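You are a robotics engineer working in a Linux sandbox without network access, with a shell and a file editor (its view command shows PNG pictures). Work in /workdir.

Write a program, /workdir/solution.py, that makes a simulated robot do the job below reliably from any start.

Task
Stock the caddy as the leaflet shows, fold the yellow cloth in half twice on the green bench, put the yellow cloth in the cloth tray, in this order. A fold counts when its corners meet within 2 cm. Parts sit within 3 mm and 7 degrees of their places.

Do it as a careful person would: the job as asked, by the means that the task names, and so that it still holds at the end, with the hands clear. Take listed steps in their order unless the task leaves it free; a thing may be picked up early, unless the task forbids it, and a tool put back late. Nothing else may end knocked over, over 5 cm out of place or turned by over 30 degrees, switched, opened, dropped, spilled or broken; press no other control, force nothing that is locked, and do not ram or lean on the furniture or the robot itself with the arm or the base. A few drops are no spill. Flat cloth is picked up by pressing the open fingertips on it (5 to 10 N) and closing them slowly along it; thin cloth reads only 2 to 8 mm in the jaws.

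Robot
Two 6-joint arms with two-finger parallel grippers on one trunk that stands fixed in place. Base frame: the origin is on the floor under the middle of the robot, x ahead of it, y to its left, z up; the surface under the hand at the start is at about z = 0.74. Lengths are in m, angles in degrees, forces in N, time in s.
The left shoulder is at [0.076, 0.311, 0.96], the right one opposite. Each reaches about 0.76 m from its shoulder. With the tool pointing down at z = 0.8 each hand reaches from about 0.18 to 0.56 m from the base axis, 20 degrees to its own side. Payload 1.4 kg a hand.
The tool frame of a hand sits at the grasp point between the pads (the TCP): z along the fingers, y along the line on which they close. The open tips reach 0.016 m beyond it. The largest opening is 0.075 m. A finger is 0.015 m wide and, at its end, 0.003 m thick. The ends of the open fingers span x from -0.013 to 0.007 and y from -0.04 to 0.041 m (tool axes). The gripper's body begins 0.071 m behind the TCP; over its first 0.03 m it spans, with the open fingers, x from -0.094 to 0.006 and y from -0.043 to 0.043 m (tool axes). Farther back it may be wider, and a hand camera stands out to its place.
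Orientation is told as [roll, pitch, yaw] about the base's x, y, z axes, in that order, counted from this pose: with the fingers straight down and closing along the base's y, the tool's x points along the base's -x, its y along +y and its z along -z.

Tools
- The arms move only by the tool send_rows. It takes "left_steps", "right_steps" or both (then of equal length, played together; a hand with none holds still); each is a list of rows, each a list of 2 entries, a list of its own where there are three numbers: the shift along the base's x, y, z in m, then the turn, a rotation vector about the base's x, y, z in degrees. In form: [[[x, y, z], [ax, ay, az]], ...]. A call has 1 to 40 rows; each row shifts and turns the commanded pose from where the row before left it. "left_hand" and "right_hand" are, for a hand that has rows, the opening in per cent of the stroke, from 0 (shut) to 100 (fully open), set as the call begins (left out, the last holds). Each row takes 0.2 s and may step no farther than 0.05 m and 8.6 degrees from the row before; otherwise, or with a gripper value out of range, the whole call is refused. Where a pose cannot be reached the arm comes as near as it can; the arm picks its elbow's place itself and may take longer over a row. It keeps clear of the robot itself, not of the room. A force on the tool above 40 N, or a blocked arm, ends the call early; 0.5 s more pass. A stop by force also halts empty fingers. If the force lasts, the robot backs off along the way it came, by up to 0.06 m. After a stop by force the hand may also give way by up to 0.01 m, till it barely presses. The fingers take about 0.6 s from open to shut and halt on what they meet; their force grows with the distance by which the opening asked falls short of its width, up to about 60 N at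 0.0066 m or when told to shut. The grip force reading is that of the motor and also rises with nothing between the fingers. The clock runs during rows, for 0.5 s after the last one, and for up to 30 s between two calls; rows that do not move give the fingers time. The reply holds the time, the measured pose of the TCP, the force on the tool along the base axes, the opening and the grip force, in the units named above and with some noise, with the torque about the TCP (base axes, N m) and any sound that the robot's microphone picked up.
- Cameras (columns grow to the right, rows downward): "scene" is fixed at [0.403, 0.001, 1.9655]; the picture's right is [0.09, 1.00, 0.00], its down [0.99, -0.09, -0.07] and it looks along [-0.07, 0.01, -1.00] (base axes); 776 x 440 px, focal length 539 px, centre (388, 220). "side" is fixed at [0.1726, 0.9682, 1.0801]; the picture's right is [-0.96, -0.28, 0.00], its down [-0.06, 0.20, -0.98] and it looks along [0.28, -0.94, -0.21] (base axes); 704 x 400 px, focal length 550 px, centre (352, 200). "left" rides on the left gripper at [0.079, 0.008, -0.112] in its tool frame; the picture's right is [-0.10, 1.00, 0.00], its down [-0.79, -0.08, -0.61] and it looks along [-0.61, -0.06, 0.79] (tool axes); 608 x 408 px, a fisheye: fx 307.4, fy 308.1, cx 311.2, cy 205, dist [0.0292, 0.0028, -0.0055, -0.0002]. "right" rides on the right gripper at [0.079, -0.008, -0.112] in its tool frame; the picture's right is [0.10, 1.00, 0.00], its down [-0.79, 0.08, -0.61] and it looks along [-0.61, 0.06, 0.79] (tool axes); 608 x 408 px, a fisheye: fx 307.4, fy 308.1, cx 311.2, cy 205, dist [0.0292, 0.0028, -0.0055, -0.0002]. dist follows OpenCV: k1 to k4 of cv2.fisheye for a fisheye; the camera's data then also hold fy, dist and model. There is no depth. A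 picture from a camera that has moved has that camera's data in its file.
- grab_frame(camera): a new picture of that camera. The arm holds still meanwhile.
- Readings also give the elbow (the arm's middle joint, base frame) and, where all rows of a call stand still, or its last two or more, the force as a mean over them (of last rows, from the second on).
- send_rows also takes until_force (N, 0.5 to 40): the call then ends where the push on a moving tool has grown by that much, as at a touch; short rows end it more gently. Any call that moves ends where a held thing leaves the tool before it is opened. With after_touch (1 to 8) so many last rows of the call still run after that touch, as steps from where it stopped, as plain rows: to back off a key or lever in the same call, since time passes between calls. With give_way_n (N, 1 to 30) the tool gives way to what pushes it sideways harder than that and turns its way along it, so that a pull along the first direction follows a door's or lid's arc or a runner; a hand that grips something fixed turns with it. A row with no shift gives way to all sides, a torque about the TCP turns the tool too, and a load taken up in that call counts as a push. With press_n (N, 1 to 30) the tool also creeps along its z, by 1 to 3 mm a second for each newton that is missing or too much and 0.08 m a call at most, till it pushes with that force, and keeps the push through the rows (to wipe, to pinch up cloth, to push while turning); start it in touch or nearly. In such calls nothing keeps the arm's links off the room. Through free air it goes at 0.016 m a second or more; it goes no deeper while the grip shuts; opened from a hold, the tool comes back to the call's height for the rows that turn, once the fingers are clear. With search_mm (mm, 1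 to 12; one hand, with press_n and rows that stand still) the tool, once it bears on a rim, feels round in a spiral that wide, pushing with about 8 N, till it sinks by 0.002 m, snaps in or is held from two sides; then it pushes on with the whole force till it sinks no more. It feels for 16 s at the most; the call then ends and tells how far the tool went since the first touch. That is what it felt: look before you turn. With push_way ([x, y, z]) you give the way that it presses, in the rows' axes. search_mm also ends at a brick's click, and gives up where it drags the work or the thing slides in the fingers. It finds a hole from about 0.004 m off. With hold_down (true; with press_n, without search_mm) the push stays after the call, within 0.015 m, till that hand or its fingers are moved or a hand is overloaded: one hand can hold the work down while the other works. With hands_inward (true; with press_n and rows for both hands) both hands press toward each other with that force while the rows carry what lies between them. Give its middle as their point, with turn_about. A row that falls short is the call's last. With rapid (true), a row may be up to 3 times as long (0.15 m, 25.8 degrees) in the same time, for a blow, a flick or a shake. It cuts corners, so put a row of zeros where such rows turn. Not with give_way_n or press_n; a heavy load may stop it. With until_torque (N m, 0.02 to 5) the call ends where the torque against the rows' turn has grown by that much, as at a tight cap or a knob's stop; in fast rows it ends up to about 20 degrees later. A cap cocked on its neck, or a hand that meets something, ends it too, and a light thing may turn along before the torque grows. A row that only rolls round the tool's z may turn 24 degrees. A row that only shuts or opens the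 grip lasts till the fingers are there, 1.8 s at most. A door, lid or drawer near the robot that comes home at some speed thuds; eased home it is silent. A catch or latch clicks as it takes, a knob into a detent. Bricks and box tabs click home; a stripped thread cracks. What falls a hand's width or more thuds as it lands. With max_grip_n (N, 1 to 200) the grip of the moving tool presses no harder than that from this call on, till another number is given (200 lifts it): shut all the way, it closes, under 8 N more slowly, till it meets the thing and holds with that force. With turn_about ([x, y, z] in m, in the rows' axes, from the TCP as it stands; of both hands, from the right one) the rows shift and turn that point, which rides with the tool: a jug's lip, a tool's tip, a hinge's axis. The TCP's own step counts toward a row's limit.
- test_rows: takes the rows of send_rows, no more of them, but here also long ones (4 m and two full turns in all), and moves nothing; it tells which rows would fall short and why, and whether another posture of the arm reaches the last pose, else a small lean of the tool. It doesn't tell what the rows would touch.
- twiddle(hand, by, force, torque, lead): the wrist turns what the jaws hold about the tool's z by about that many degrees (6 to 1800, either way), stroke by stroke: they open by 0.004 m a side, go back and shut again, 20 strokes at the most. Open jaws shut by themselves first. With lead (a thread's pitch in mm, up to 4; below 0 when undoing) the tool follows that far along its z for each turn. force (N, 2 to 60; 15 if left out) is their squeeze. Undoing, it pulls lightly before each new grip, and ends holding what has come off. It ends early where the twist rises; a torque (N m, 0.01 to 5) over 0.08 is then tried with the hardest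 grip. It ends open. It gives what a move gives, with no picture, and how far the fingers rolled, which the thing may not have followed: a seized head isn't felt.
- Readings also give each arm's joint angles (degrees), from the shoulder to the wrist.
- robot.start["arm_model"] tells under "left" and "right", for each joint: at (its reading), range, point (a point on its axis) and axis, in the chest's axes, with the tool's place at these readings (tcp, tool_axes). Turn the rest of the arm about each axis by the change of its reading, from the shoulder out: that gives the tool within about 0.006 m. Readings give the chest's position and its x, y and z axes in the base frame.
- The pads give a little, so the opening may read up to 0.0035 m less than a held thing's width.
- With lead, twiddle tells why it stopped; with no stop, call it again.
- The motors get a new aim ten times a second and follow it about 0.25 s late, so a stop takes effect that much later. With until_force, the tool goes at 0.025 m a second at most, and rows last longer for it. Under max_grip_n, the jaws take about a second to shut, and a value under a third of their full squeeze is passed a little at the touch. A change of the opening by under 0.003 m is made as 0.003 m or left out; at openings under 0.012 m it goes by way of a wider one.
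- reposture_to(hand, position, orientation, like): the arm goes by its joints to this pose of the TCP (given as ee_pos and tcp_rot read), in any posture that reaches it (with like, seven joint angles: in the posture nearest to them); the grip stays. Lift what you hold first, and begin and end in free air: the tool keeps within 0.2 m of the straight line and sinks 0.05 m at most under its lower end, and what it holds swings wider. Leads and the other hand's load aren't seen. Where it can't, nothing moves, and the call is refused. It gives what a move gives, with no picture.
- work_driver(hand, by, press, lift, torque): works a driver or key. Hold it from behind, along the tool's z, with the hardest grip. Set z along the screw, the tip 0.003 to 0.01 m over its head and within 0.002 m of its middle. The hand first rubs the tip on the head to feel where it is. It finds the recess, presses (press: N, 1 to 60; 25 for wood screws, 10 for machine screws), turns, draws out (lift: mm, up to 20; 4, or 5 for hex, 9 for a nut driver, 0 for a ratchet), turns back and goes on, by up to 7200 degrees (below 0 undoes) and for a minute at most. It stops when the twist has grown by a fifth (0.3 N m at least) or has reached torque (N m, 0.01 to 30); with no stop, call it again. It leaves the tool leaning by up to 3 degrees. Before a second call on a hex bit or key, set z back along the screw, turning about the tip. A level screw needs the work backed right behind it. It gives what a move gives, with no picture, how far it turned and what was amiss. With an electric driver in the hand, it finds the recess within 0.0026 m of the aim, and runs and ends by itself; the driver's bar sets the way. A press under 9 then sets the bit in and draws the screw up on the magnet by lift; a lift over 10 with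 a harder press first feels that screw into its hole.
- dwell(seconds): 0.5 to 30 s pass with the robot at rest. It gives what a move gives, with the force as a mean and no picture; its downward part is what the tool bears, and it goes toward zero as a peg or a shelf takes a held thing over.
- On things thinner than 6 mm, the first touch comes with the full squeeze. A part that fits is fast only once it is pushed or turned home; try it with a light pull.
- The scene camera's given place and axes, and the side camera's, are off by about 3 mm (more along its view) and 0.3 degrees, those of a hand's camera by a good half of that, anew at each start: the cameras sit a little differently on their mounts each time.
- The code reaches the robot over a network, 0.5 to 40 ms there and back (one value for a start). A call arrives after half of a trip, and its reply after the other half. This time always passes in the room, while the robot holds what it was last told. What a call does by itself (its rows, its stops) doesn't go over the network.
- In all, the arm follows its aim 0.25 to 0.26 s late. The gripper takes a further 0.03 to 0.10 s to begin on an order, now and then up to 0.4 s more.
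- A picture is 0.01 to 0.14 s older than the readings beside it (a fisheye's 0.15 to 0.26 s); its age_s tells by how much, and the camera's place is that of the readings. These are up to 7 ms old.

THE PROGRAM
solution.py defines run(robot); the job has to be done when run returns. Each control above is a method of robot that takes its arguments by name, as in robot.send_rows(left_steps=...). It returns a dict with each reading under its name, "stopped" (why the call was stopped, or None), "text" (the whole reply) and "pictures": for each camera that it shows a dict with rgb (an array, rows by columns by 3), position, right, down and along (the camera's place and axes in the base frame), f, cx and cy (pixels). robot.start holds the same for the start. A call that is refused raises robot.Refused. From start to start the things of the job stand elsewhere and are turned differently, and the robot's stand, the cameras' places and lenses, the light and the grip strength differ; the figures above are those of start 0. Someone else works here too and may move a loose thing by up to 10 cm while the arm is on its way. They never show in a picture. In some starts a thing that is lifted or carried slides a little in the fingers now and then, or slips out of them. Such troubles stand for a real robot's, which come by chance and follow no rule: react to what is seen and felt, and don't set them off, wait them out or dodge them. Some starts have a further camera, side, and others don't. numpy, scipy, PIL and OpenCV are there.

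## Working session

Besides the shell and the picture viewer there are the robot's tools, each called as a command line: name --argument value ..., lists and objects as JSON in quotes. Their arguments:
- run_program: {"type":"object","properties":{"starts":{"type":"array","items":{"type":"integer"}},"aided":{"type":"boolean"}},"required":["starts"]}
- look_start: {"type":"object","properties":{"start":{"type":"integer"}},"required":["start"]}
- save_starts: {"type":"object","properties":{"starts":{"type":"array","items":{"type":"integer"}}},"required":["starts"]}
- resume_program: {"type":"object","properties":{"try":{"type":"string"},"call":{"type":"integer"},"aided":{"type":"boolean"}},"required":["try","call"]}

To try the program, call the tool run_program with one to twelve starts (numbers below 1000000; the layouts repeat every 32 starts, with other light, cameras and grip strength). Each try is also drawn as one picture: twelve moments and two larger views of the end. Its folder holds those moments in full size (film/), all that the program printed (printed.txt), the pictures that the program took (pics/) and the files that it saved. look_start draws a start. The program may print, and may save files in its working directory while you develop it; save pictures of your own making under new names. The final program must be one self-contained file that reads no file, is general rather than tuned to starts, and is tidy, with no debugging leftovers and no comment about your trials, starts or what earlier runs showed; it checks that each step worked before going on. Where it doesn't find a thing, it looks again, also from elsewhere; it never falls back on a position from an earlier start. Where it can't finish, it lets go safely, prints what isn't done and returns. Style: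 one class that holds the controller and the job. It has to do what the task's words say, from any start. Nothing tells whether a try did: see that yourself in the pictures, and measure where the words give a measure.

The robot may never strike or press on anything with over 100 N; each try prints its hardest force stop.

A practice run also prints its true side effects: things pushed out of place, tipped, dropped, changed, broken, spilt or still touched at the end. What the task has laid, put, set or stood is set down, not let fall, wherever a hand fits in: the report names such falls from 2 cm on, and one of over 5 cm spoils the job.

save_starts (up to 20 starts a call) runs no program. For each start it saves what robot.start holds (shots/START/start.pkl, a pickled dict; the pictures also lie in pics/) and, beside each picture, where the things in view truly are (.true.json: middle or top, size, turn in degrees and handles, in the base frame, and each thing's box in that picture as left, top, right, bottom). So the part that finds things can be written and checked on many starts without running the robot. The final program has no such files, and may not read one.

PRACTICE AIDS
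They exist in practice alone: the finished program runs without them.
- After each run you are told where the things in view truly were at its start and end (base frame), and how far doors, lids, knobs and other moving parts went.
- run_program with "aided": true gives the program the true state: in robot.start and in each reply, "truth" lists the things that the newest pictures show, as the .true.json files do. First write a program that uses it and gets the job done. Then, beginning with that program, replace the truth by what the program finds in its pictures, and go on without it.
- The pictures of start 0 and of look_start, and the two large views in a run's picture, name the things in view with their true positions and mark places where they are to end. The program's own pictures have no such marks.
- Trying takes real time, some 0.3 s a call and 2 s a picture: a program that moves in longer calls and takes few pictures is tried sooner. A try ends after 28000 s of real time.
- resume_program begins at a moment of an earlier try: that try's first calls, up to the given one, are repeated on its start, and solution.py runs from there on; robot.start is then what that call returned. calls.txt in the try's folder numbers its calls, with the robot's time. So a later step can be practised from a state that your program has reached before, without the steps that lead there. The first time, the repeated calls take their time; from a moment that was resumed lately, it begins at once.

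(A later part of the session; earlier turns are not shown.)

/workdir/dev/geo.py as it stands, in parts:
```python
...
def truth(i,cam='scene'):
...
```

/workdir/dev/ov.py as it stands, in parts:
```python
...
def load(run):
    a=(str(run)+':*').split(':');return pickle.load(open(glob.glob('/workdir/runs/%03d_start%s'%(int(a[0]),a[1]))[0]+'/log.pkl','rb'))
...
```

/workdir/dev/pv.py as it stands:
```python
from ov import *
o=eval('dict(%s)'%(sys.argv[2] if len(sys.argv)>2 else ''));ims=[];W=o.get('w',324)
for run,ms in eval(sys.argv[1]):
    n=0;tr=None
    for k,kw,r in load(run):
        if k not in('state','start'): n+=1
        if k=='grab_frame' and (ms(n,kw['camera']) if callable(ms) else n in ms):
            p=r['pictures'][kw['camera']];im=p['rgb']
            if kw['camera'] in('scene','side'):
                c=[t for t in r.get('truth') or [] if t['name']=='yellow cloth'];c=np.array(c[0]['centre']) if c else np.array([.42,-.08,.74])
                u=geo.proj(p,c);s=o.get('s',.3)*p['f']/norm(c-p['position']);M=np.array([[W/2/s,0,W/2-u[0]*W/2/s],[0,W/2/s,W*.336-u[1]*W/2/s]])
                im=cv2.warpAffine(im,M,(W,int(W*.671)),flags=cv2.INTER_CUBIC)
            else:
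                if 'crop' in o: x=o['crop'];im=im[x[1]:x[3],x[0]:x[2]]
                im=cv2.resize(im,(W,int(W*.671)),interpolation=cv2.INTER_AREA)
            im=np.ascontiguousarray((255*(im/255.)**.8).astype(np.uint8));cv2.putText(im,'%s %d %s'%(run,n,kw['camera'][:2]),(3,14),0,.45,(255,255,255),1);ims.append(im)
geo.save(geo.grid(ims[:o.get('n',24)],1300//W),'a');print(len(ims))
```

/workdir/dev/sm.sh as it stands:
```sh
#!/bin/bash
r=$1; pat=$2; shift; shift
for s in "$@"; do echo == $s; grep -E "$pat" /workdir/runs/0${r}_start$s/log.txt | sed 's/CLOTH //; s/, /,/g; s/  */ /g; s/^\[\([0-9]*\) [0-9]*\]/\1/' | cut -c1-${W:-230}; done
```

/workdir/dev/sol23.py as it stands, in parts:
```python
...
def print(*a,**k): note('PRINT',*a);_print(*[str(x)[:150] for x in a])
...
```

```bash
cd /workdir/src; cat b_vision.py
```

```text
# ---------------------------------------------------------------- pictures

# A tone is (log red/green, log blue/green, log brightness), each less that of the bench. A colour is
# a streak in the first two, from its pale end to its deep one, with a width and a range of brightness.
COLOURS = {
    "bench": ((0, 0), (0, 0), 0.07, -0.8, 0.35), "grey": ((0.2, 0.11), (0.25, 0.21), 0.07, -1.5, 1.3),
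    "white": ((0.2, 0.11), (0.23, 0.2), 0.1, 0.2, 1.5), "label": ((0.19, 0.07), (0.13, 0.31), 0.09, -0.8, 0.4),
    "black": ((0.07, 0.04), (0.25, 0.11), 0.17, -3, -0.65), "murky": ((0.02, -0.04), (0.42, -0.19), 0.12, -1.9, -0.6),
    "brown": ((0.35, -0.04), (0.74, -0.34), 0.13, -2, -0.45), "yellow": ((0.32, -0.42), (0.34, -0.9), 0.17, -1, 0.7),
    "orange": ((0.7, -0.28), (0.9, -1.0), 0.14, -0.9, 0.6), "red": ((0.72, -0.02), (1.27, -0.16), 0.15, -1.8, 0.1),
    "purple": ((0.16, 0.3), (0.54, 0.81), 0.11, -1.6, -0.3), "blue": ((-0.06, 0.45), (-0.38, 0.91), 0.17, -1.5, 0.4),
    "green": ((-0.22, -0.14), (-0.58, -0.39), 0.11, -1.2, 0.3),
}


def likeness(tones, colour, shade=0.0):
    """How well tones match a colour, from 0 to 1. shade is how much darker it may be than in the open."""
    pale, deep, width, darkest, brightest = COLOURS[colour]
    red, blue, light = tones[..., 0] - pale[0], tones[..., 1] - pale[1], tones[..., 2]
    dr, db = deep[0] - pale[0], deep[1] - pale[1]
    depth = np.clip((red * dr + blue * db) / (dr ** 2 + db ** 2 + 1e-9), 0, 1)
    aside = np.maximum(np.hypot(red - depth * dr, blue - depth * db) - width, 0)
    return np.exp(-((aside / 0.04) ** 2 + ((light - np.clip(light, darkest - shade, brightest)) / 0.15) ** 2) / 2)


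def camera_pose(picture):
    return pose(picture["position"], Rotation.from_matrix(
        np.array([picture["right"], picture["down"], picture["along"]]).T).as_matrix())


def view_of(picture, usual_tone):
    """A picture made ready for measuring. usual_tone stands in where little of the bench shows."""
    rgb = picture["rgb"].astype(np.float32)
    logs = np.log(cv2.GaussianBlur(rgb, (0, 0), 0.8) + 8)
    tones = np.dstack([logs[..., 0] - logs[..., 1], logs[..., 2] - logs[..., 1], logs.mean(2)])
    bench = (tones[..., 0] < -0.1) & (tones[..., 0] > -0.42) & (tones[..., 1] < 0.02) & (tones[..., 2] > 3.5)
    tone = np.median(tones[bench], 0) if bench.sum() > 4000 else usual_tone
    tones -= tone
    weight, light = (cv2.blur(cv2.blur(layer.astype(np.float32), (61, 61)), (61, 61))
                     for layer in (bench, bench * tones[..., 2]))
    tones[..., 2] -= light / (weight + 0.01)
    return Bag(image=cv2.GaussianBlur(np.log(rgb + 20), (0, 0), 0.6), tones=tones, tone=tone,
               clear=np.ones(bench.shape, np.uint8), pose=camera_pose(picture), shade=0.0,
               focal=np.array([picture["f"], picture.get("fy", picture["f"])]),
               centre=np.array([picture["cx"], picture["cy"]]),
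               fisheye=np.array(picture["dist"]) if picture.get("model") == "fisheye" else None)


def pixels(view, points):
    """Where points, given in the camera's axes, show in its picture."""
    if view.fisheye is None:
        return points[..., :2] / np.maximum(points[..., 2:], 1e-3) * view.focal + view.centre
    aside = np.maximum(np.hypot(points[..., 0], points[..., 1]), 1e-9)
    angle = np.minimum(np.arctan2(aside, points[..., 2]), 1.5)
    bent = angle * np.polyval([*view.fisheye[::-1], 1], angle ** 2)
    return points[..., :2] * (bent / aside)[..., None] * view.focal + view.centre


def project(view, points):
    return pixels(view, apply(inv(view.pose), points))


def sample(image, spots):
    """The image's values at pixel positions of any shape; zero outside it."""
    flat = spots.reshape(-1, 2).astype(np.float32)
    padded = np.resize(flat, (len(flat) // 1024 + 1, 1024, 2)) if len(flat) else np.zeros((1, 1024, 2), np.float32)
    values = cv2.remap(image, padded, None, cv2.INTER_LINEAR).reshape(-1, *image.shape[2:])
    return values[:len(flat)].reshape(spots.shape[:-1] + image.shape[2:])


def mask_out(view, hulls):
    """Marks the picture's rim and what lies behind convex pieces, given by their corners, as not clear."""
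    for corners in hulls:
        points = corners[:, None] + np.linspace(0, 1, 7)[:, None, None, None] * (corners - corners[:, None])
        points = apply(inv(view.pose), points.reshape(-1, 3))
        points = points[unit(points)[:, 2] > 0.3]
        if len(points):
            cv2.fillConvexPoly(view.clear, cv2.convexHull(pixels(view, points).astype(np.int32)), 0)
    if view.fisheye is not None:
        view.clear &= cv2.circle(np.zeros_like(view.clear), tuple(int(c) for c in view.centre), 340, 1, -1)
    view.clear = cv2.erode(view.clear, np.ones((9, 9), np.uint8), borderValue=0)


def colour_support(view, kind, points, normals, shifts=0, seen=True):
    """How well the colours agree with a kind whose skin lies at points, which may hold many placings."""
    spots = project(view, points) + shifts
    weights = np.maximum((unit(view.pose[:3, 3] - points) * normals).sum(-1) - 0.15, 0) * seen
    total = weights.sum(-1) + 1e-6
    weights = weights * sample(view.clear, spots)
    tones = sample(view.tones, spots)
    matches, shares = [], []
    for colour, band in kind.bands:
        area = weights[..., band].sum(-1)
        matches.append((weights[..., band] * likeness(tones[..., band, :], colour, view.shade)).sum(-1) / (area + 1e-6))
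        shares.append(np.minimum(area / total, 0.15) + 1e-6)
    logs = (np.log(np.array(matches) + 0.1) * shares).sum(0) / np.sum(shares, 0)
    return (np.exp(logs) - 0.1) * np.minimum(weights.sum(-1) / total / 0.3, 1)


def contrast(change):
    """The size of a change in the log image, counting colour more than brightness."""
    light = change.mean(-1, keepdims=True)
    return np.sqrt(light[..., 0] ** 2 + 3 * ((change - light) ** 2).sum(-1))


def firmness(slope):
    return slope ** 2 / (slope ** 2 + 0.04 ** 2)


def visible_edges(view, kind, frame, others):
    """The visible edge points in the kind's frame, their pixels, their normals there, and the share in view."""
    eye = view.pose[:3, 3]
    step = 4 * norm(eye - apply(frame, kind.middle)) / view.focal[0]
    points, directions = edges(kind.shape, apply(inv(frame), eye), max(step, kind.reach / 25))
    own = ~hidden(apply(frame, points), eye, [(kind, frame)])
    points, directions = points[own], directions[own]
    spots = project(view, apply(frame, points))
    along = unit(project(view, apply(frame, points + 1e-4 * directions)) - spots)
    keep = sample(view.clear, spots) > 0
    keep[keep] = ~hidden(apply(frame, points[keep]), eye, others)
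    return points[keep], spots[keep], along[keep, ::-1] * (-1, 1), keep.sum() / max(len(keep), 1)


def nearest_edges(offsets, slopes, expected, spread):
    """On each profile across an edge, the firm step nearest to where it is expected, and its weight."""
    peaks = (slopes[:, 1:-1] >= slopes[:, :-2]) & (slopes[:, 1:-1] > slopes[:, 2:])
    merit = peaks * firmness(slopes[:, 1:-1]) * np.exp(-0.5 * ((offsets[1:-1] - expected[:, None]) / spread) ** 2)
    row, best = np.arange(len(slopes)), merit.argmax(1)
    before, top, after = (slopes[row, best + k] for k in range(3))
    fine = np.clip(0.25 * (before - after) / np.minimum(before - 2 * top + after, -1e-9), -0.25, 0.25)
    return offsets[best + 1] + fine, merit[row, best]


def best_shift(view, kind, frame, spots, normals, radius):
    """The shift in the picture, within a radius, at which a kind's edges and colours agree best."""
    span = np.arange(-radius, radius + 0.1, max(1.0, radius / 24))
    shifts = lattice(span, span)
    shifts = shifts[norm(shifts, axis=1) <= radius, None]
    few = slice(None, None, len(spots) // 150 + 1)
    at, across = spots[few] + shifts, normals[few]
    support = firmness(contrast(sample(view.image, at + across) - sample(view.image, at - across)) / 2)
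    merit = (support * sample(view.clear, at)).mean(1) * (1 - 0.2 * (norm(shifts[:, 0], axis=1) / radius) ** 2)
    likely = np.argsort(-merit)[:150]
    colours = colour_support(view, kind, apply(frame, kind.points), kind.normals @ frame[:3, :3].T, shifts[likely])
    return shifts[likely[np.argmax(merit[likely] * (0.3 + colours))], 0]


def register(view, kind, frame, covariance, others):
    """Fits a kind's edges to the picture, starting from a pose with the covariance of its twist.

    Gives None if too little of it would show; else the twist found, its covariance, the share
    of the thing that is in view, and how well its edges and colours agree with the picture.
    """
    twist, information, offsets = np.zeros(6), inv(covariance), np.arange(-7, 7.1, 0.5)
    for stage, spread in enumerate((None, 2.5, 1.6, 1.0)):
        placed = frame @ nudge(twist)
        points, spots, normals, share = visible_edges(view, kind, placed, others)
        if len(points) < 10 or share < 0.15:
            return None
        moved = [project(view, apply(frame @ nudge(twist + step), points)) for step in 1e-5 * np.eye(6)]
        jacobian = np.stack([((there - spots) * normals).sum(1) / 1e-5 for there in moved], 1)
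        if stage == 0:
            radius = 3.5 * np.sqrt(np.percentile(((jacobian @ covariance) * jacobian).sum(1), 80))
            if radius > 3:
                shift = best_shift(view, kind, placed, spots, normals, min(radius, 60))
                weighted = jacobian.T / len(points)
                twist = np.linalg.solve(information + weighted @ jacobian, weighted @ (normals @ shift))
            continue
        line = spots[:, None] + np.arange(-7.5, 7.6, 0.5)[:, None] * normals[:, None]
        beside = normals[:, None, ::-1] * (-1, 1)
        profile = sum(sample(view.image, line + k * beside) for k in (-1.5, 0, 1.5)) / 3
        slopes, start = contrast(profile[:, 2:] - profile[:, :-2]), twist
        for _ in range(3):
            found, weights = nearest_edges(offsets, slopes, jacobian @ (twist - start), spread)
            weighted = jacobian.T * weights
            posterior = inv(information + weighted @ jacobian)
            twist = posterior @ weighted @ (found + jacobian @ start)
    placed = frame @ nudge(twist)
    points = apply(placed, kind.points)
    colours = colour_support(view, kind, points, kind.normals @ placed[:3, :3].T,
                             seen=~hidden(points, view.pose[:3, 3], others))
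    return Bag(twist=twist, covariance=posterior, pose=placed, share=share, edges=weights.mean(),
               quality=weights.mean() * np.sqrt(max(colours, 0)), surprise=np.sqrt(twist @ information @ twist))


def convincing(fit, least=0.33):
    return fit is not None and fit.edges > 0.42 and fit.quality > least


def resting(kind, lying):
    """A kind's poses on the bench about the vertical through its middle: upright, or on its side."""
    if not lying:
        yaws = [0] if kind.round else np.arange(0, 90 if kind is TRAY else 180, 7.5) * DEG
        return [pose(TABLE * UP, rot_z(yaw)) for yaw in yaws]
    return [pose((TABLE + kind.half[0]) * UP, rot_z(yaw) @ rot_y(np.pi / 2)) @ pose(-kind.middle[2] * UP)
            for yaw in np.arange(0, 360, 12) * DEG]


def resting_doubt(frame, shift, yaw, tipping=0.2 * DEG):
    """The covariance of the twist of a thing that rests on the bench, but only roughly at this pose."""
    axes = np.kron(np.eye(2), frame[:3, :3])
    return axes.T @ np.diag(np.square([shift, shift, 0.08 * tipping, tipping, tipping, yaw])) @ axes


def on_bench(view, points):
    """The share of the clear ones among points, along their last axis but one, that show bench or cloth."""
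    spots = project(view, points)
    clear, tones = sample(view.clear, spots), sample(view.tones, spots)
    return (clear * np.maximum(likeness(tones, "bench"), likeness(tones, "yellow"))).sum(-1) / (clear.sum(-1) + 1)


def detect(view, kind, places, others, lying=False):
    """The best convincing fit of a kind that rests on the bench near any of the places, or None."""
    large = kind in (CADDY, TRAY)
    offsets = np.c_[places, np.zeros(len(places))]
    radius = kind.reach if lying else norm(kind.half) if not kind.round else kind.half[0]
    ring = np.array([heading_vector(angle) for angle in np.arange(0, 360, 18) * DEG])
    surround = np.minimum(on_bench(view, offsets[:, None] + (radius + 10 * MM) * ring + TABLE * UP) / 0.55, 1)
    core = offsets[:, None] + 0.6 * kind.half.min() * ring[::4] + TABLE * UP
    core = core + UP * (kind.half[0] if lying else kind.middle[2] * np.linspace(0.5, 1.8, 5)[:, None])
    promising = (surround > 0.5) & (on_bench(view, core) < (0.3 if large else 0.7))
    offsets, surround = offsets[promising], surround[promising]
    few = np.random.default_rng(0).permutation(len(kind.points))[:50 if large else 140]
    sketch = Bag(bands=[(colour, band[few]) for colour, band in kind.bands])
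    frames, merits, fits = resting(kind, lying), [], []
    for frame in frames:
        merits.append(surround * colour_support(view, sketch, apply(frame, kind.points[few]) + offsets[:, None],
                                                kind.normals[few] @ frame[:3, :3].T))
        if not lying and not kind.round:
            margin = apply(frame, loop(kind.shape[0], 16 * MM, 0, kind.reach / 3)[0])
            merits[-1] *= 0.5 + 0.5 * on_bench(view, margin + offsets[:, None])
    merits = np.array(merits)
    for _ in range(6):
        if merits.size == 0 or merits.max() < 0.2:
            break
        which, where = np.unravel_index(merits.argmax(), merits.shape)
        merits[:, norm(offsets - offsets[where], axis=1) < 0.3 * kind.reach] = 0
        for spin in (0, 180) if kind is CADDY else (0,) if kind.round else (0, -15, 15, -30, 30):
            frame = pose(offsets[where], rot_z(spin * DEG)) @ frames[which]
            yaw = 0.01 * DEG if kind.round and not lying else 6 * DEG
            fit = register(view, kind, frame, resting_doubt(frame, 4 * MM, yaw), others)
            if convincing(fit, 0.47) and fit.share > 0.4 and not overlaps(kind, fit.pose, others):
                fits.append(fit)
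    return max(fits, key=lambda fit: fit.quality, default=None)


def overlaps(kind, frame, others):
    middle = apply(frame, kind.middle)
    return any((abs(apply(inv(there), middle)[:2]) < other.half + 0.4 * kind.half.min()).all()
               and abs(apply(inv(there), middle)[2]) < other.height + 0.04 for other, there in others)


def table_map(view, layer, height=TABLE, cell=CELL):
    """A layer of the picture laid out on a level plane, and the place of each of its cells."""
    xs, ys = np.arange(0.1, 1.1, cell), np.arange(-0.85, 0.85, cell)
    places = lattice(xs, ys, [height]).reshape(len(xs), len(ys), 3)
    return sample(layer.astype(np.float32), project(view, places)), places


def room_map(view, *colours):
    """A function that tells how far places lie within the part of the bench that shows these colours; outside, below 0."""
    layer, places = table_map(view, np.max([likeness(view.tones, colour) for colour in colours], 0) * view.clear)
    inside = cv2.medianBlur((layer > 0.15).astype(np.uint8), 5)
    depth = CELL * (cv2.distanceTransform(inside, cv2.DIST_L2, 5) - cv2.distanceTransform(1 - inside, cv2.DIST_L2, 5))
    return lambda points: sample(depth, (points[..., 1::-1] - places[0, 0, 1::-1]) / CELL)


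def largest_patch(mask):
    count, labels, stats, _ = cv2.connectedComponentsWithStats(mask.astype(np.uint8))
    return labels == 1 + stats[1:, cv2.CC_STAT_AREA].argmax() if count > 1 else np.zeros(mask.shape, bool)


def find_leaflet(view, others):
    """The four corners of the leaflet that leans back behind the work, foot first, or None."""
    paper, places = table_map(view, likeness(view.tones, "white") * view.clear)
    bench = largest_patch(table_map(view, likeness(view.tones, "bench"))[0] > 0.5).astype(np.uint8)
    cv2.fillConvexPoly(bench, cv2.convexHull(cv2.findNonZero(bench)), 1)
    paper = (paper > 0.3) & (places[..., 0] > 0.56) & (bench > 0)
    for kind, frame in others:
        paper &= (abs(apply(inv(frame), places)[..., :2]) > kind.half + 0.012).any(-1)
    paper = largest_patch(cv2.morphologyEx(paper.astype(np.uint8), cv2.MORPH_CLOSE, np.ones((5, 5), np.uint8)))
    if paper.sum() < 300:
        return None
    hull = cv2.approxPolyDP(cv2.convexHull(places[paper][:, :2].astype(np.float32)), 0.008, True)[:, 0]
    sides = [(a, b) for a, b in zip(hull, np.roll(hull, -1, 0)) if a[1] - b[1] > max(1.7 * abs(a[0] - b[0]), 0.12)]
    if not sides:
        return None
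    foot = np.c_[np.array(min(sides, key=lambda side: side[0][0] + side[1][0])), [TABLE] * 2]
    return np.r_[foot, foot + 0.125 * np.cross(UP, unit(foot[1] - foot[0])) + 0.265 * UP]


def cloth_patch(view):
    """The yellow cloth on the bench: its area, the points of its outline with their normals, and which are in clear view."""
    cell = CELL / 2
    yellow, places = table_map(view, likeness(view.tones, "yellow", view.shade), TABLE + MM, cell)
    clear = table_map(view, view.clear, TABLE + MM, cell)[0] > 0.99
    patch = cv2.morphologyEx(((yellow > 0.5) & clear).astype(np.uint8), cv2.MORPH_CLOSE, np.ones((3, 3), np.uint8))
    contours = cv2.findContours(patch, cv2.RETR_EXTERNAL, cv2.CHAIN_APPROX_NONE)[0]
    areas = np.array([cv2.contourArea(contour) * cell ** 2 for contour in contours])
    if areas.max(initial=0) < 0.001:
        return None
    kept = np.flatnonzero(areas > (0.5 if view.fisheye is None else 0.05) * areas.max())
    columns, rows = np.concatenate([contours[k][:, 0] for k in kept]).T
    free = cv2.erode(clear.astype(np.uint8), np.ones((5, 5), np.uint8))[rows, columns] > 0
    slopes = np.gradient(cv2.GaussianBlur(patch.astype(np.float32), (0, 0), 2))
    normals = -unit(np.c_[slopes[0][rows, columns], slopes[1][rows, columns], np.zeros(len(rows))])
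    return Bag(area=areas[kept].sum(), rim=places[rows, columns] + cell / 2 * normals, normals=normals, free=free)


def corners_of(patch):
    """The corners of the box round a patch of cloth, anticlockwise from the near right one."""
    box = np.c_[cv2.boxPoints(cv2.minAreaRect(patch.rim[:, :2].astype(np.float32))), [TABLE] * 4]
    return box[np.argsort([wrap(bearing(corner - box.mean(0))) for corner in box])]
```

```bash
cd /workdir/dev; cat > lay2.py <<'E'
import geo,numpy as np
for i in range(32):
    T=geo.truth(i);g=lambda n:np.array(T[n].get('centre',T[n].get('top'))[:2])*1000
    t=g('cloth tray');c=g('yellow cloth');b=g('green bench');k=g('caddy')
    print(i,'edge %d'%(b[0]-395),'tray %d %d yaw %d r %d'%(*t,(T['cloth tray']['yaw']+45)%90-45,np.hypot(*(t-(60,-300)))),'cloth %d %d yaw %d'%(*c,T['yellow cloth'].get('yaw',0)),'caddy %d %d'%tuple(k))
E
python lay2.py; W=200 ./sm.sh 28 "PLAN|SLIDE|F1|FOLD2|TRAY|PINCH" 7 39 29 3 10 42 19 51 | grep -v "^[0-9]* FOLD2\|^[0-9]* TRAY"
```

```text
0 edge 185 tray 423 -430 yaw -37 r 385 cloth 419 -131 yaw 0 caddy 508 238
1 edge 235 tray 546 -315 yaw 5 r 486 cloth 481 53 yaw 0 caddy 550 396
2 edge 235 tray 417 -247 yaw 23 r 360 cloth 444 34 yaw 0 caddy 548 305
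3 edge 285 tray 537 -242 yaw 12 r 480 cloth 471 31 yaw 0 caddy 551 327
4 edge 185 tray 521 -318 yaw 17 r 461 cloth 423 -10 yaw 0 caddy 514 438
5 edge 285 tray 562 -510 yaw 21 r 544 cloth 563 -160 yaw 0 caddy 607 167
6 edge 235 tray 411 -487 yaw -26 r 397 cloth 501 -162 yaw 0 caddy 554 204
7 edge 235 tray 421 -315 yaw 11 r 361 cloth 488 25 yaw 0 caddy 574 314
8 edge 185 tray 405 -456 yaw 15 r 378 cloth 395 -133 yaw 0 caddy 455 276
9 edge 235 tray 376 -277 yaw -8 r 316 cloth 460 0 yaw 0 caddy 565 281
10 edge 335 tray 573 -418 yaw 7 r 526 cloth 601 -83 yaw 0 caddy 670 238
11 edge 185 tray 447 -349 yaw 7 r 390 cloth 367 -73 yaw 0 caddy 518 249
12 edge 235 tray 413 -336 yaw -6 r 354 cloth 527 -49 yaw 0 caddy 574 258
13 edge 185 tray 372 -493 yaw -16 r 366 cloth 441 -143 yaw 0 caddy 528 235
14 edge 235 tray 527 -392 yaw 7 r 475 cloth 404 -94 yaw 0 caddy 517 257
15 edge 235 tray 568 -429 yaw 38 r 524 cloth 513 -100 yaw 0 caddy 591 237
16 edge 235 tray 576 -543 yaw -39 r 570 cloth 495 -139 yaw 0 caddy 546 163
17 edge 235 tray 473 -380 yaw 5 r 420 cloth 446 -147 yaw 0 caddy 530 139
18 edge 235 tray 452 -315 yaw 16 r 392 cloth 512 -5 yaw 0 caddy 566 393
19 edge 335 tray 532 -316 yaw -15 r 472 cloth 593 27 yaw 0 caddy 698 357
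20 edge 285 tray 527 -369 yaw 36 r 472 cloth 474 -57 yaw 0 caddy 648 258
21 edge 335 tray 565 -318 yaw -23 r 505 cloth 517 -1 yaw 0 caddy 604 347
22 edge 235 tray 439 -457 yaw -20 r 410 cloth 477 -114 yaw 0 caddy 570 166
23 edge 285 tray 476 -460 yaw -13 r 445 cloth 475 -105 yaw 0 caddy 671 190
24 edge 285 tray 460 -293 yaw 14 r 400 cloth 560 -17 yaw 0 caddy 549 287
25 edge 185 tray 377 -269 yaw 14 r 318 cloth 423 31 yaw 0 caddy 514 289
26 edge 235 tray 424 -403 yaw 3 r 378 cloth 488 -74 yaw 0 caddy 504 213
27 edge 185 tray 423 -488 yaw 33 r 408 cloth 410 -150 yaw 0 caddy 515 69
28 edge 235 tray 470 -455 yaw -36 r 438 cloth 460 -100 yaw 0 caddy 523 144
29 edge 235 tray 536 -376 yaw 21 r 482 cloth 425 -63 yaw 0 caddy 534 373
30 edge 235 tray 562 -362 yaw -11 r 505 cloth 429 -78 yaw 0 caddy 586 253
31 edge 185 tray 358 -251 yaw 27 r 302 cloth 388 57 yaw 0 caddy 521 476
== 7
16 PLAN 3.2 -1 [491.8 -15.5] [15,15]
31 PINCH left soft 2.5 firm 2.5 [-4. 1. 11.] right soft 2.3 firm 2.3 [-1.8 0.1 9.8]
PRINT F1 [29,3,1] [26,2,2]
43 SLIDE 4.2 [400. -20.] 10
PRINT F1 [24,-26,5] [9,-22,2]
50 PLAN 3.8 -1 [463.8 -10.7] [35,35]
65 PINCH left soft 2.8 firm 2.8 [-2.2 2.8 10.5] right soft 3.7 firm 2.8 [-0.9 -1.3 11.4]
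PRINT FOLD2 [[5,-8,-2],[9,-16,3],[3,14,0],[-18,11,-2]] 39
80 PLAN3 6.9 (0,0,0,-99)
91 PINCH right soft 4.8 firm 4.1 [ 0.1 -0.3 10.8]
PRINT TRAY [[-13,6,-2],[-16,-14,3],[13,-10,0],[15,16,-2]] 43
== 39
16 PLAN 3.2 -1 [497.8 -17.2] [15,15]
31 PINCH left soft 8.6 firm 2.3 [-2.2 -0.2 14.6] right soft 12.0 firm 2.6 [ 0.1 -0.5 14.2]
PRINT F1 [28,3,1] [22,3,2]
43 SLIDE 4.3 [400. -20.] 10
PRINT F1 [20,-26,12] [9,-20,2]
50 PLAN 3.7 -1 [457.7 -6. ] [35,35]
65 PINCH left soft 3.6 firm 3.1 [-3.1 2.7 15.9] right soft 4.2 firm 3.4 [ 0.5 -1.8 16.1]
PRINT FOLD2 [[33,-33,-1],[-1,1,3],[-7,27,-1],[-26,4,-1]] 72
80 PLAN3 6.3 (0,0,10,-94)
91 PINCH right soft 9.9 firm 6.8 [ 0. 0.7 14.9]
PRINT TRAY [[-29,7,-1],[-1,-12,2],[26,-15,-1],[4,19,-1]] 59
== 29
16 PLAN 3.5 -1 [477.1 -58.5] [15,15]
31 PINCH left soft 2.2 firm 1.8 [-1.3 1.7 17.6] right soft 2.4 firm 2.2 [-2.5 -0.4 17.1]
PRINT F1 [21,-2,1] [26,-2,1]
44 SLIDE 4.4 [400. -60.] 10
PRINT F1 [12,-16,-3] [4,-16,1]
51 PLAN 4.4 -1 [473.3 -10.6] [35,35]
66 PINCH left soft 2.2 firm 1.8 [-1.5 1.1 20.9] right soft 10.6 firm 4.0 [ 0. -1.7 21.2]
PRINT FOLD2 [[-7,-24,-1],[10,4,2],[4,35,-1],[-7,-14,-1]] 60
81 PLAN3 9.1 (1,3,40,-15)
92 PINCH right soft 10.6 firm 4.0 [-2.2 0.2 14.9]
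PRINT TRAY [[-2,-8,-1],[16,-8,3],[10,23,-1],[-26,-8,-1]] 48
== 3
16 SLIDE 3.6 [460. 40.] 10
23 PLAN 4.0 -1 [464.4 35.7] [15,15]
38 PINCH left soft 2.9 firm 2.9 [-0.9 1.2 11.9] right soft 2.7 firm 2.7 [-2.5 -1.7 10.5]
PRINT F1 [-6,0,0] [-7,-1,0]
51 SLIDE 4.3 [460. 20.] 10
PRINT F1 [-3,2,0] [0,8,0]
58 PLAN 3.4 -1 [471.4 -18. ] [35,35]
72 PINCH left soft 2.9 firm 2.1 [-1.5 2.2 12.1] right soft 4.6 firm 4.6 [-0.7 -0.9 9.2]
PRINT FOLD2 [[-23,12,-4],[22,46,-4],[-15,-35,11],[15,-22,-4]] 90
86 PLAN3 11.8 (0,0,20,-102)
97 PINCH right soft 2.1 firm 1.7 [ 4.2 2.8 12.1]
PRINT TRAY [[17,7,-8],[44,-33,-8],[-26,4,4],[-34,23,14]] 99
== 10
16 SLIDE 5.2 [ 480. -100.] 0
24 PLAN 4.3 -1 [517.6 -83.2] [15,15]
39 PINCH left soft 11.2 firm 2.8 [ 1. 0.8 14. ] right soft 2.8 firm 2.8 [-2. -0.2 11. ]
PRINT F1 [25,-1,1] [26,-2,2]
51 SLIDE 11.0 [ 480. -100.] 0
PRINT F1 [22,-19,1] [1,-24,2]
58 PLAN 7.2 -1 [502.6 -76.5] [35,35]
73 PINCH left soft 2.4 firm 2.4 [-0.5 1.5 14.2] right soft 10.1 firm 6.3 [-1.1 -1.3 18.5]
PRINT FOLD2 [[-14,-5,-2],[13,-29,5],[22,4,0],[-22,31,-2]] 70
87 PLAN3 5.9 (0,0,30,-70)
98 PINCH right soft 3.8 firm 3.8 [-0.8 -2.8 13.2]
PRINT TRAY [[-10,16,-2],[-17,-30,3],[14,-28,1],[14,40,-2]] 77
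== 42
16 SLIDE 6.6 [480. -60.] 0
24 PLAN 4.2 -1 [518.7 -64.2] [15,15]
39 PINCH left soft 2.5 firm 2.2 [-1.7 1.4 16.3] right soft 2.3 firm 2.1 [-1.4 -0.4 19.2]
PRINT F1 [-8,-12,2] [17,-12,0]
51 SLIDE 14.7 [ 480. -100.] 0
PRINT F1 [-11,-5,3] [-10,-17,0]
58 PLAN 4.2 -1 [511.1 -77.2] [35,35]
73 PINCH left soft 2.2 firm 2.0 [-3.7 2.4 18.9] right soft 8.6 firm 2.3 [ 0.7 -0.5 20. ]
PRINT FOLD2 [[-8,15,-6],[-9,-36,14],[28,22,0],[-10,0,-6]] 70
88 PLAN3 6.7 (0,0,20,-86)
99 PINCH right soft 6.8 firm 6.8 [ 2.6 -0.1 14. ]
PRINT TRAY [[17,4,-2],[-39,-5,2],[20,-30,2],[1,31,-2]] 64
== 19
16 SLIDE 3.5 [480. 0.] 0
23 PLAN 3.5 -1 [491.3 0.4] [15,15]
38 PINCH left soft 2.7 firm 2.0 [-1.5 0.3 9.5] right soft 10.5 firm 2.7 [ 0.8 0.6 11. ]
PRINT F1 [-12,-15,2] [22,-15,0]
51 SLIDE 9.1 [480. -20.] 0
PRINT F1 [-11,-2,3] [-11,-23,0]
58 PLAN 3.4 -1 [505.4 -14.6] [35,35]
73 PINCH left soft 6.0 firm 6.0 [-2.3 1.2 8.9] right soft 4.1 firm 3.1 [-0.6 -0.9 10.1]
PRINT FOLD2 [[-11,13,-3],[5,-16,3],[15,13,4],[-10,-11,-3]] 35
87 PLAN3 10.6 (3,0,20,-111)
98 PINCH right soft 2.0 firm 1.9 [-0.2 0.4 13.3]
PRINT TRAY [[22,8,-2],[-48,-26,2],[10,-18,2],[16,36,-2]] 89
== 51
16 SLIDE 3.7 [480. 0.] 0
23 PLAN 3.4 -1 [489.8 -20.2] [15,15]
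38 PINCH left soft 2.3 firm 2.1 [ 2.7 -1. 12.8] right soft 8.2 firm 2.5 [ 0.5 -0.8 13.9]
PRINT F1 [-3,3,2] [-10,2,0]
51 SLIDE 6.6 [480. -20.] 0
PRINT F1 [5,4,2] [2,6,0]
58 PLAN 5.3 -1 [497.7 -22.5] [35,35]
73 PINCH left soft 4.4 firm 3.6 [-0.8 2.3 16.3] right soft 12.8 firm 5.0 [ 2.2 0. 17.6]
PRINT FOLD2 [[-4,6,-2],[16,4,3],[3,-4,1],[-14,-6,-1]] 32
87 PLAN3 12.8 (3,0,20,-111)
98 PINCH right soft 4.0 firm 3.6 [ 4.4 0.6 14.8]
PRINT TRAY [[9,6,-2],[-1,-15,2],[-8,-5,1],[1,14,0]] 29
```

```bash
cd /workdir/dev; W=260 ./sm.sh 28 "CLOTH" 51 | tail -14; python - <<'E'
import pickle
L=pickle.load(open('/workdir/runs/028_start51/log.pkl','rb'))
for k,kw,r in L[::-1]:
    if r and r.get('truth'):
        t=[t for t in r['truth'] if t['name']=='yellow cloth']
        if t: print(t[0]);break
E
python pv.py "[('28:51',[65,66,70,71,74,75,76,77,80,81,86,87,97,98,99,100,101,102,103,104,105,106,107,108,109,110])]" "w=324,s=.2"
```

```text
46 laid [[366,121,743],[389,-177,741],[400,-179,741],[368,119,741]] top 0.765
51 survey [[365,121,743],[387,-177,741],[397,-179,741],[368,118,741]] top 0.768
58 survey [[572,68,743],[329,13,741],[327,7,741],[567,64,741]] top 0.765
71 touch [[573,69,743],[330,14,741],[328,9,741],[567,65,741]] l [445,27,742] roll -1.1 d [134,-115,-118,128] r [467,-82,744] roll 0.8 d [-135,115,118,-128] top 0.765
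75 pinched [[594,58,743],[374,32,742],[362,21,741],[590,59,741]] l [449,24,741] roll -0.3 d [148,-72,-86,145] r [472,-79,743] roll 0.1 d [-147,74,88,-143] top 0.773
80 lifted [[344,12,764],[317,11,814],[323,4,793],[324,3,769]] top 0.929
83 laid [[384,36,741],[409,36,745],[392,27,744],[374,25,742]] top 0.779
87 FOLD2 [[382,35,741],[402,34,746],[389,25,744],[372,24,742]] top 0.782
96 touch [[382,35,741],[402,34,746],[389,25,744],[372,24,742]] r [515,-79,749] roll 6.9 d [114,95,109,126] top 0.782
99 pinched [[383,24,741],[403,23,746],[392,13,744],[375,11,742]] r [517,-75,749] roll 6.1 d [118,99,111,127] top 0.781
101 lifted [[381,25,741],[400,24,745],[390,14,744],[373,13,742]] top 0.815
104 over [[627,-251,745],[616,-271,749],[609,-260,748],[619,-243,747]] top 0.825
106 laid [[590,-264,745],[580,-284,749],[573,-274,748],[582,-256,747]] top 0.781
110 TRAY [[590,-264,745],[580,-285,749],[573,-275,748],[582,-256,747]] top 0.777
{'name': 'yellow cloth', 'centre': [0.507, -0.332, 0.75], 'corners': [[0.431, -0.372, 0.757], [0.568, -0.409, 0.745], [0.59, -0.264, 0.745], [0.442, -0.245, 0.746]], 'top_z': 0.777, 'own_corners': [[0.59, -0.264, 0.745], [0.58, -0.285, 0.749], [0.573, -0.275, 0.748], [0.582, -0.256, 0.747]], 'lies_open': 0.26}
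13
```

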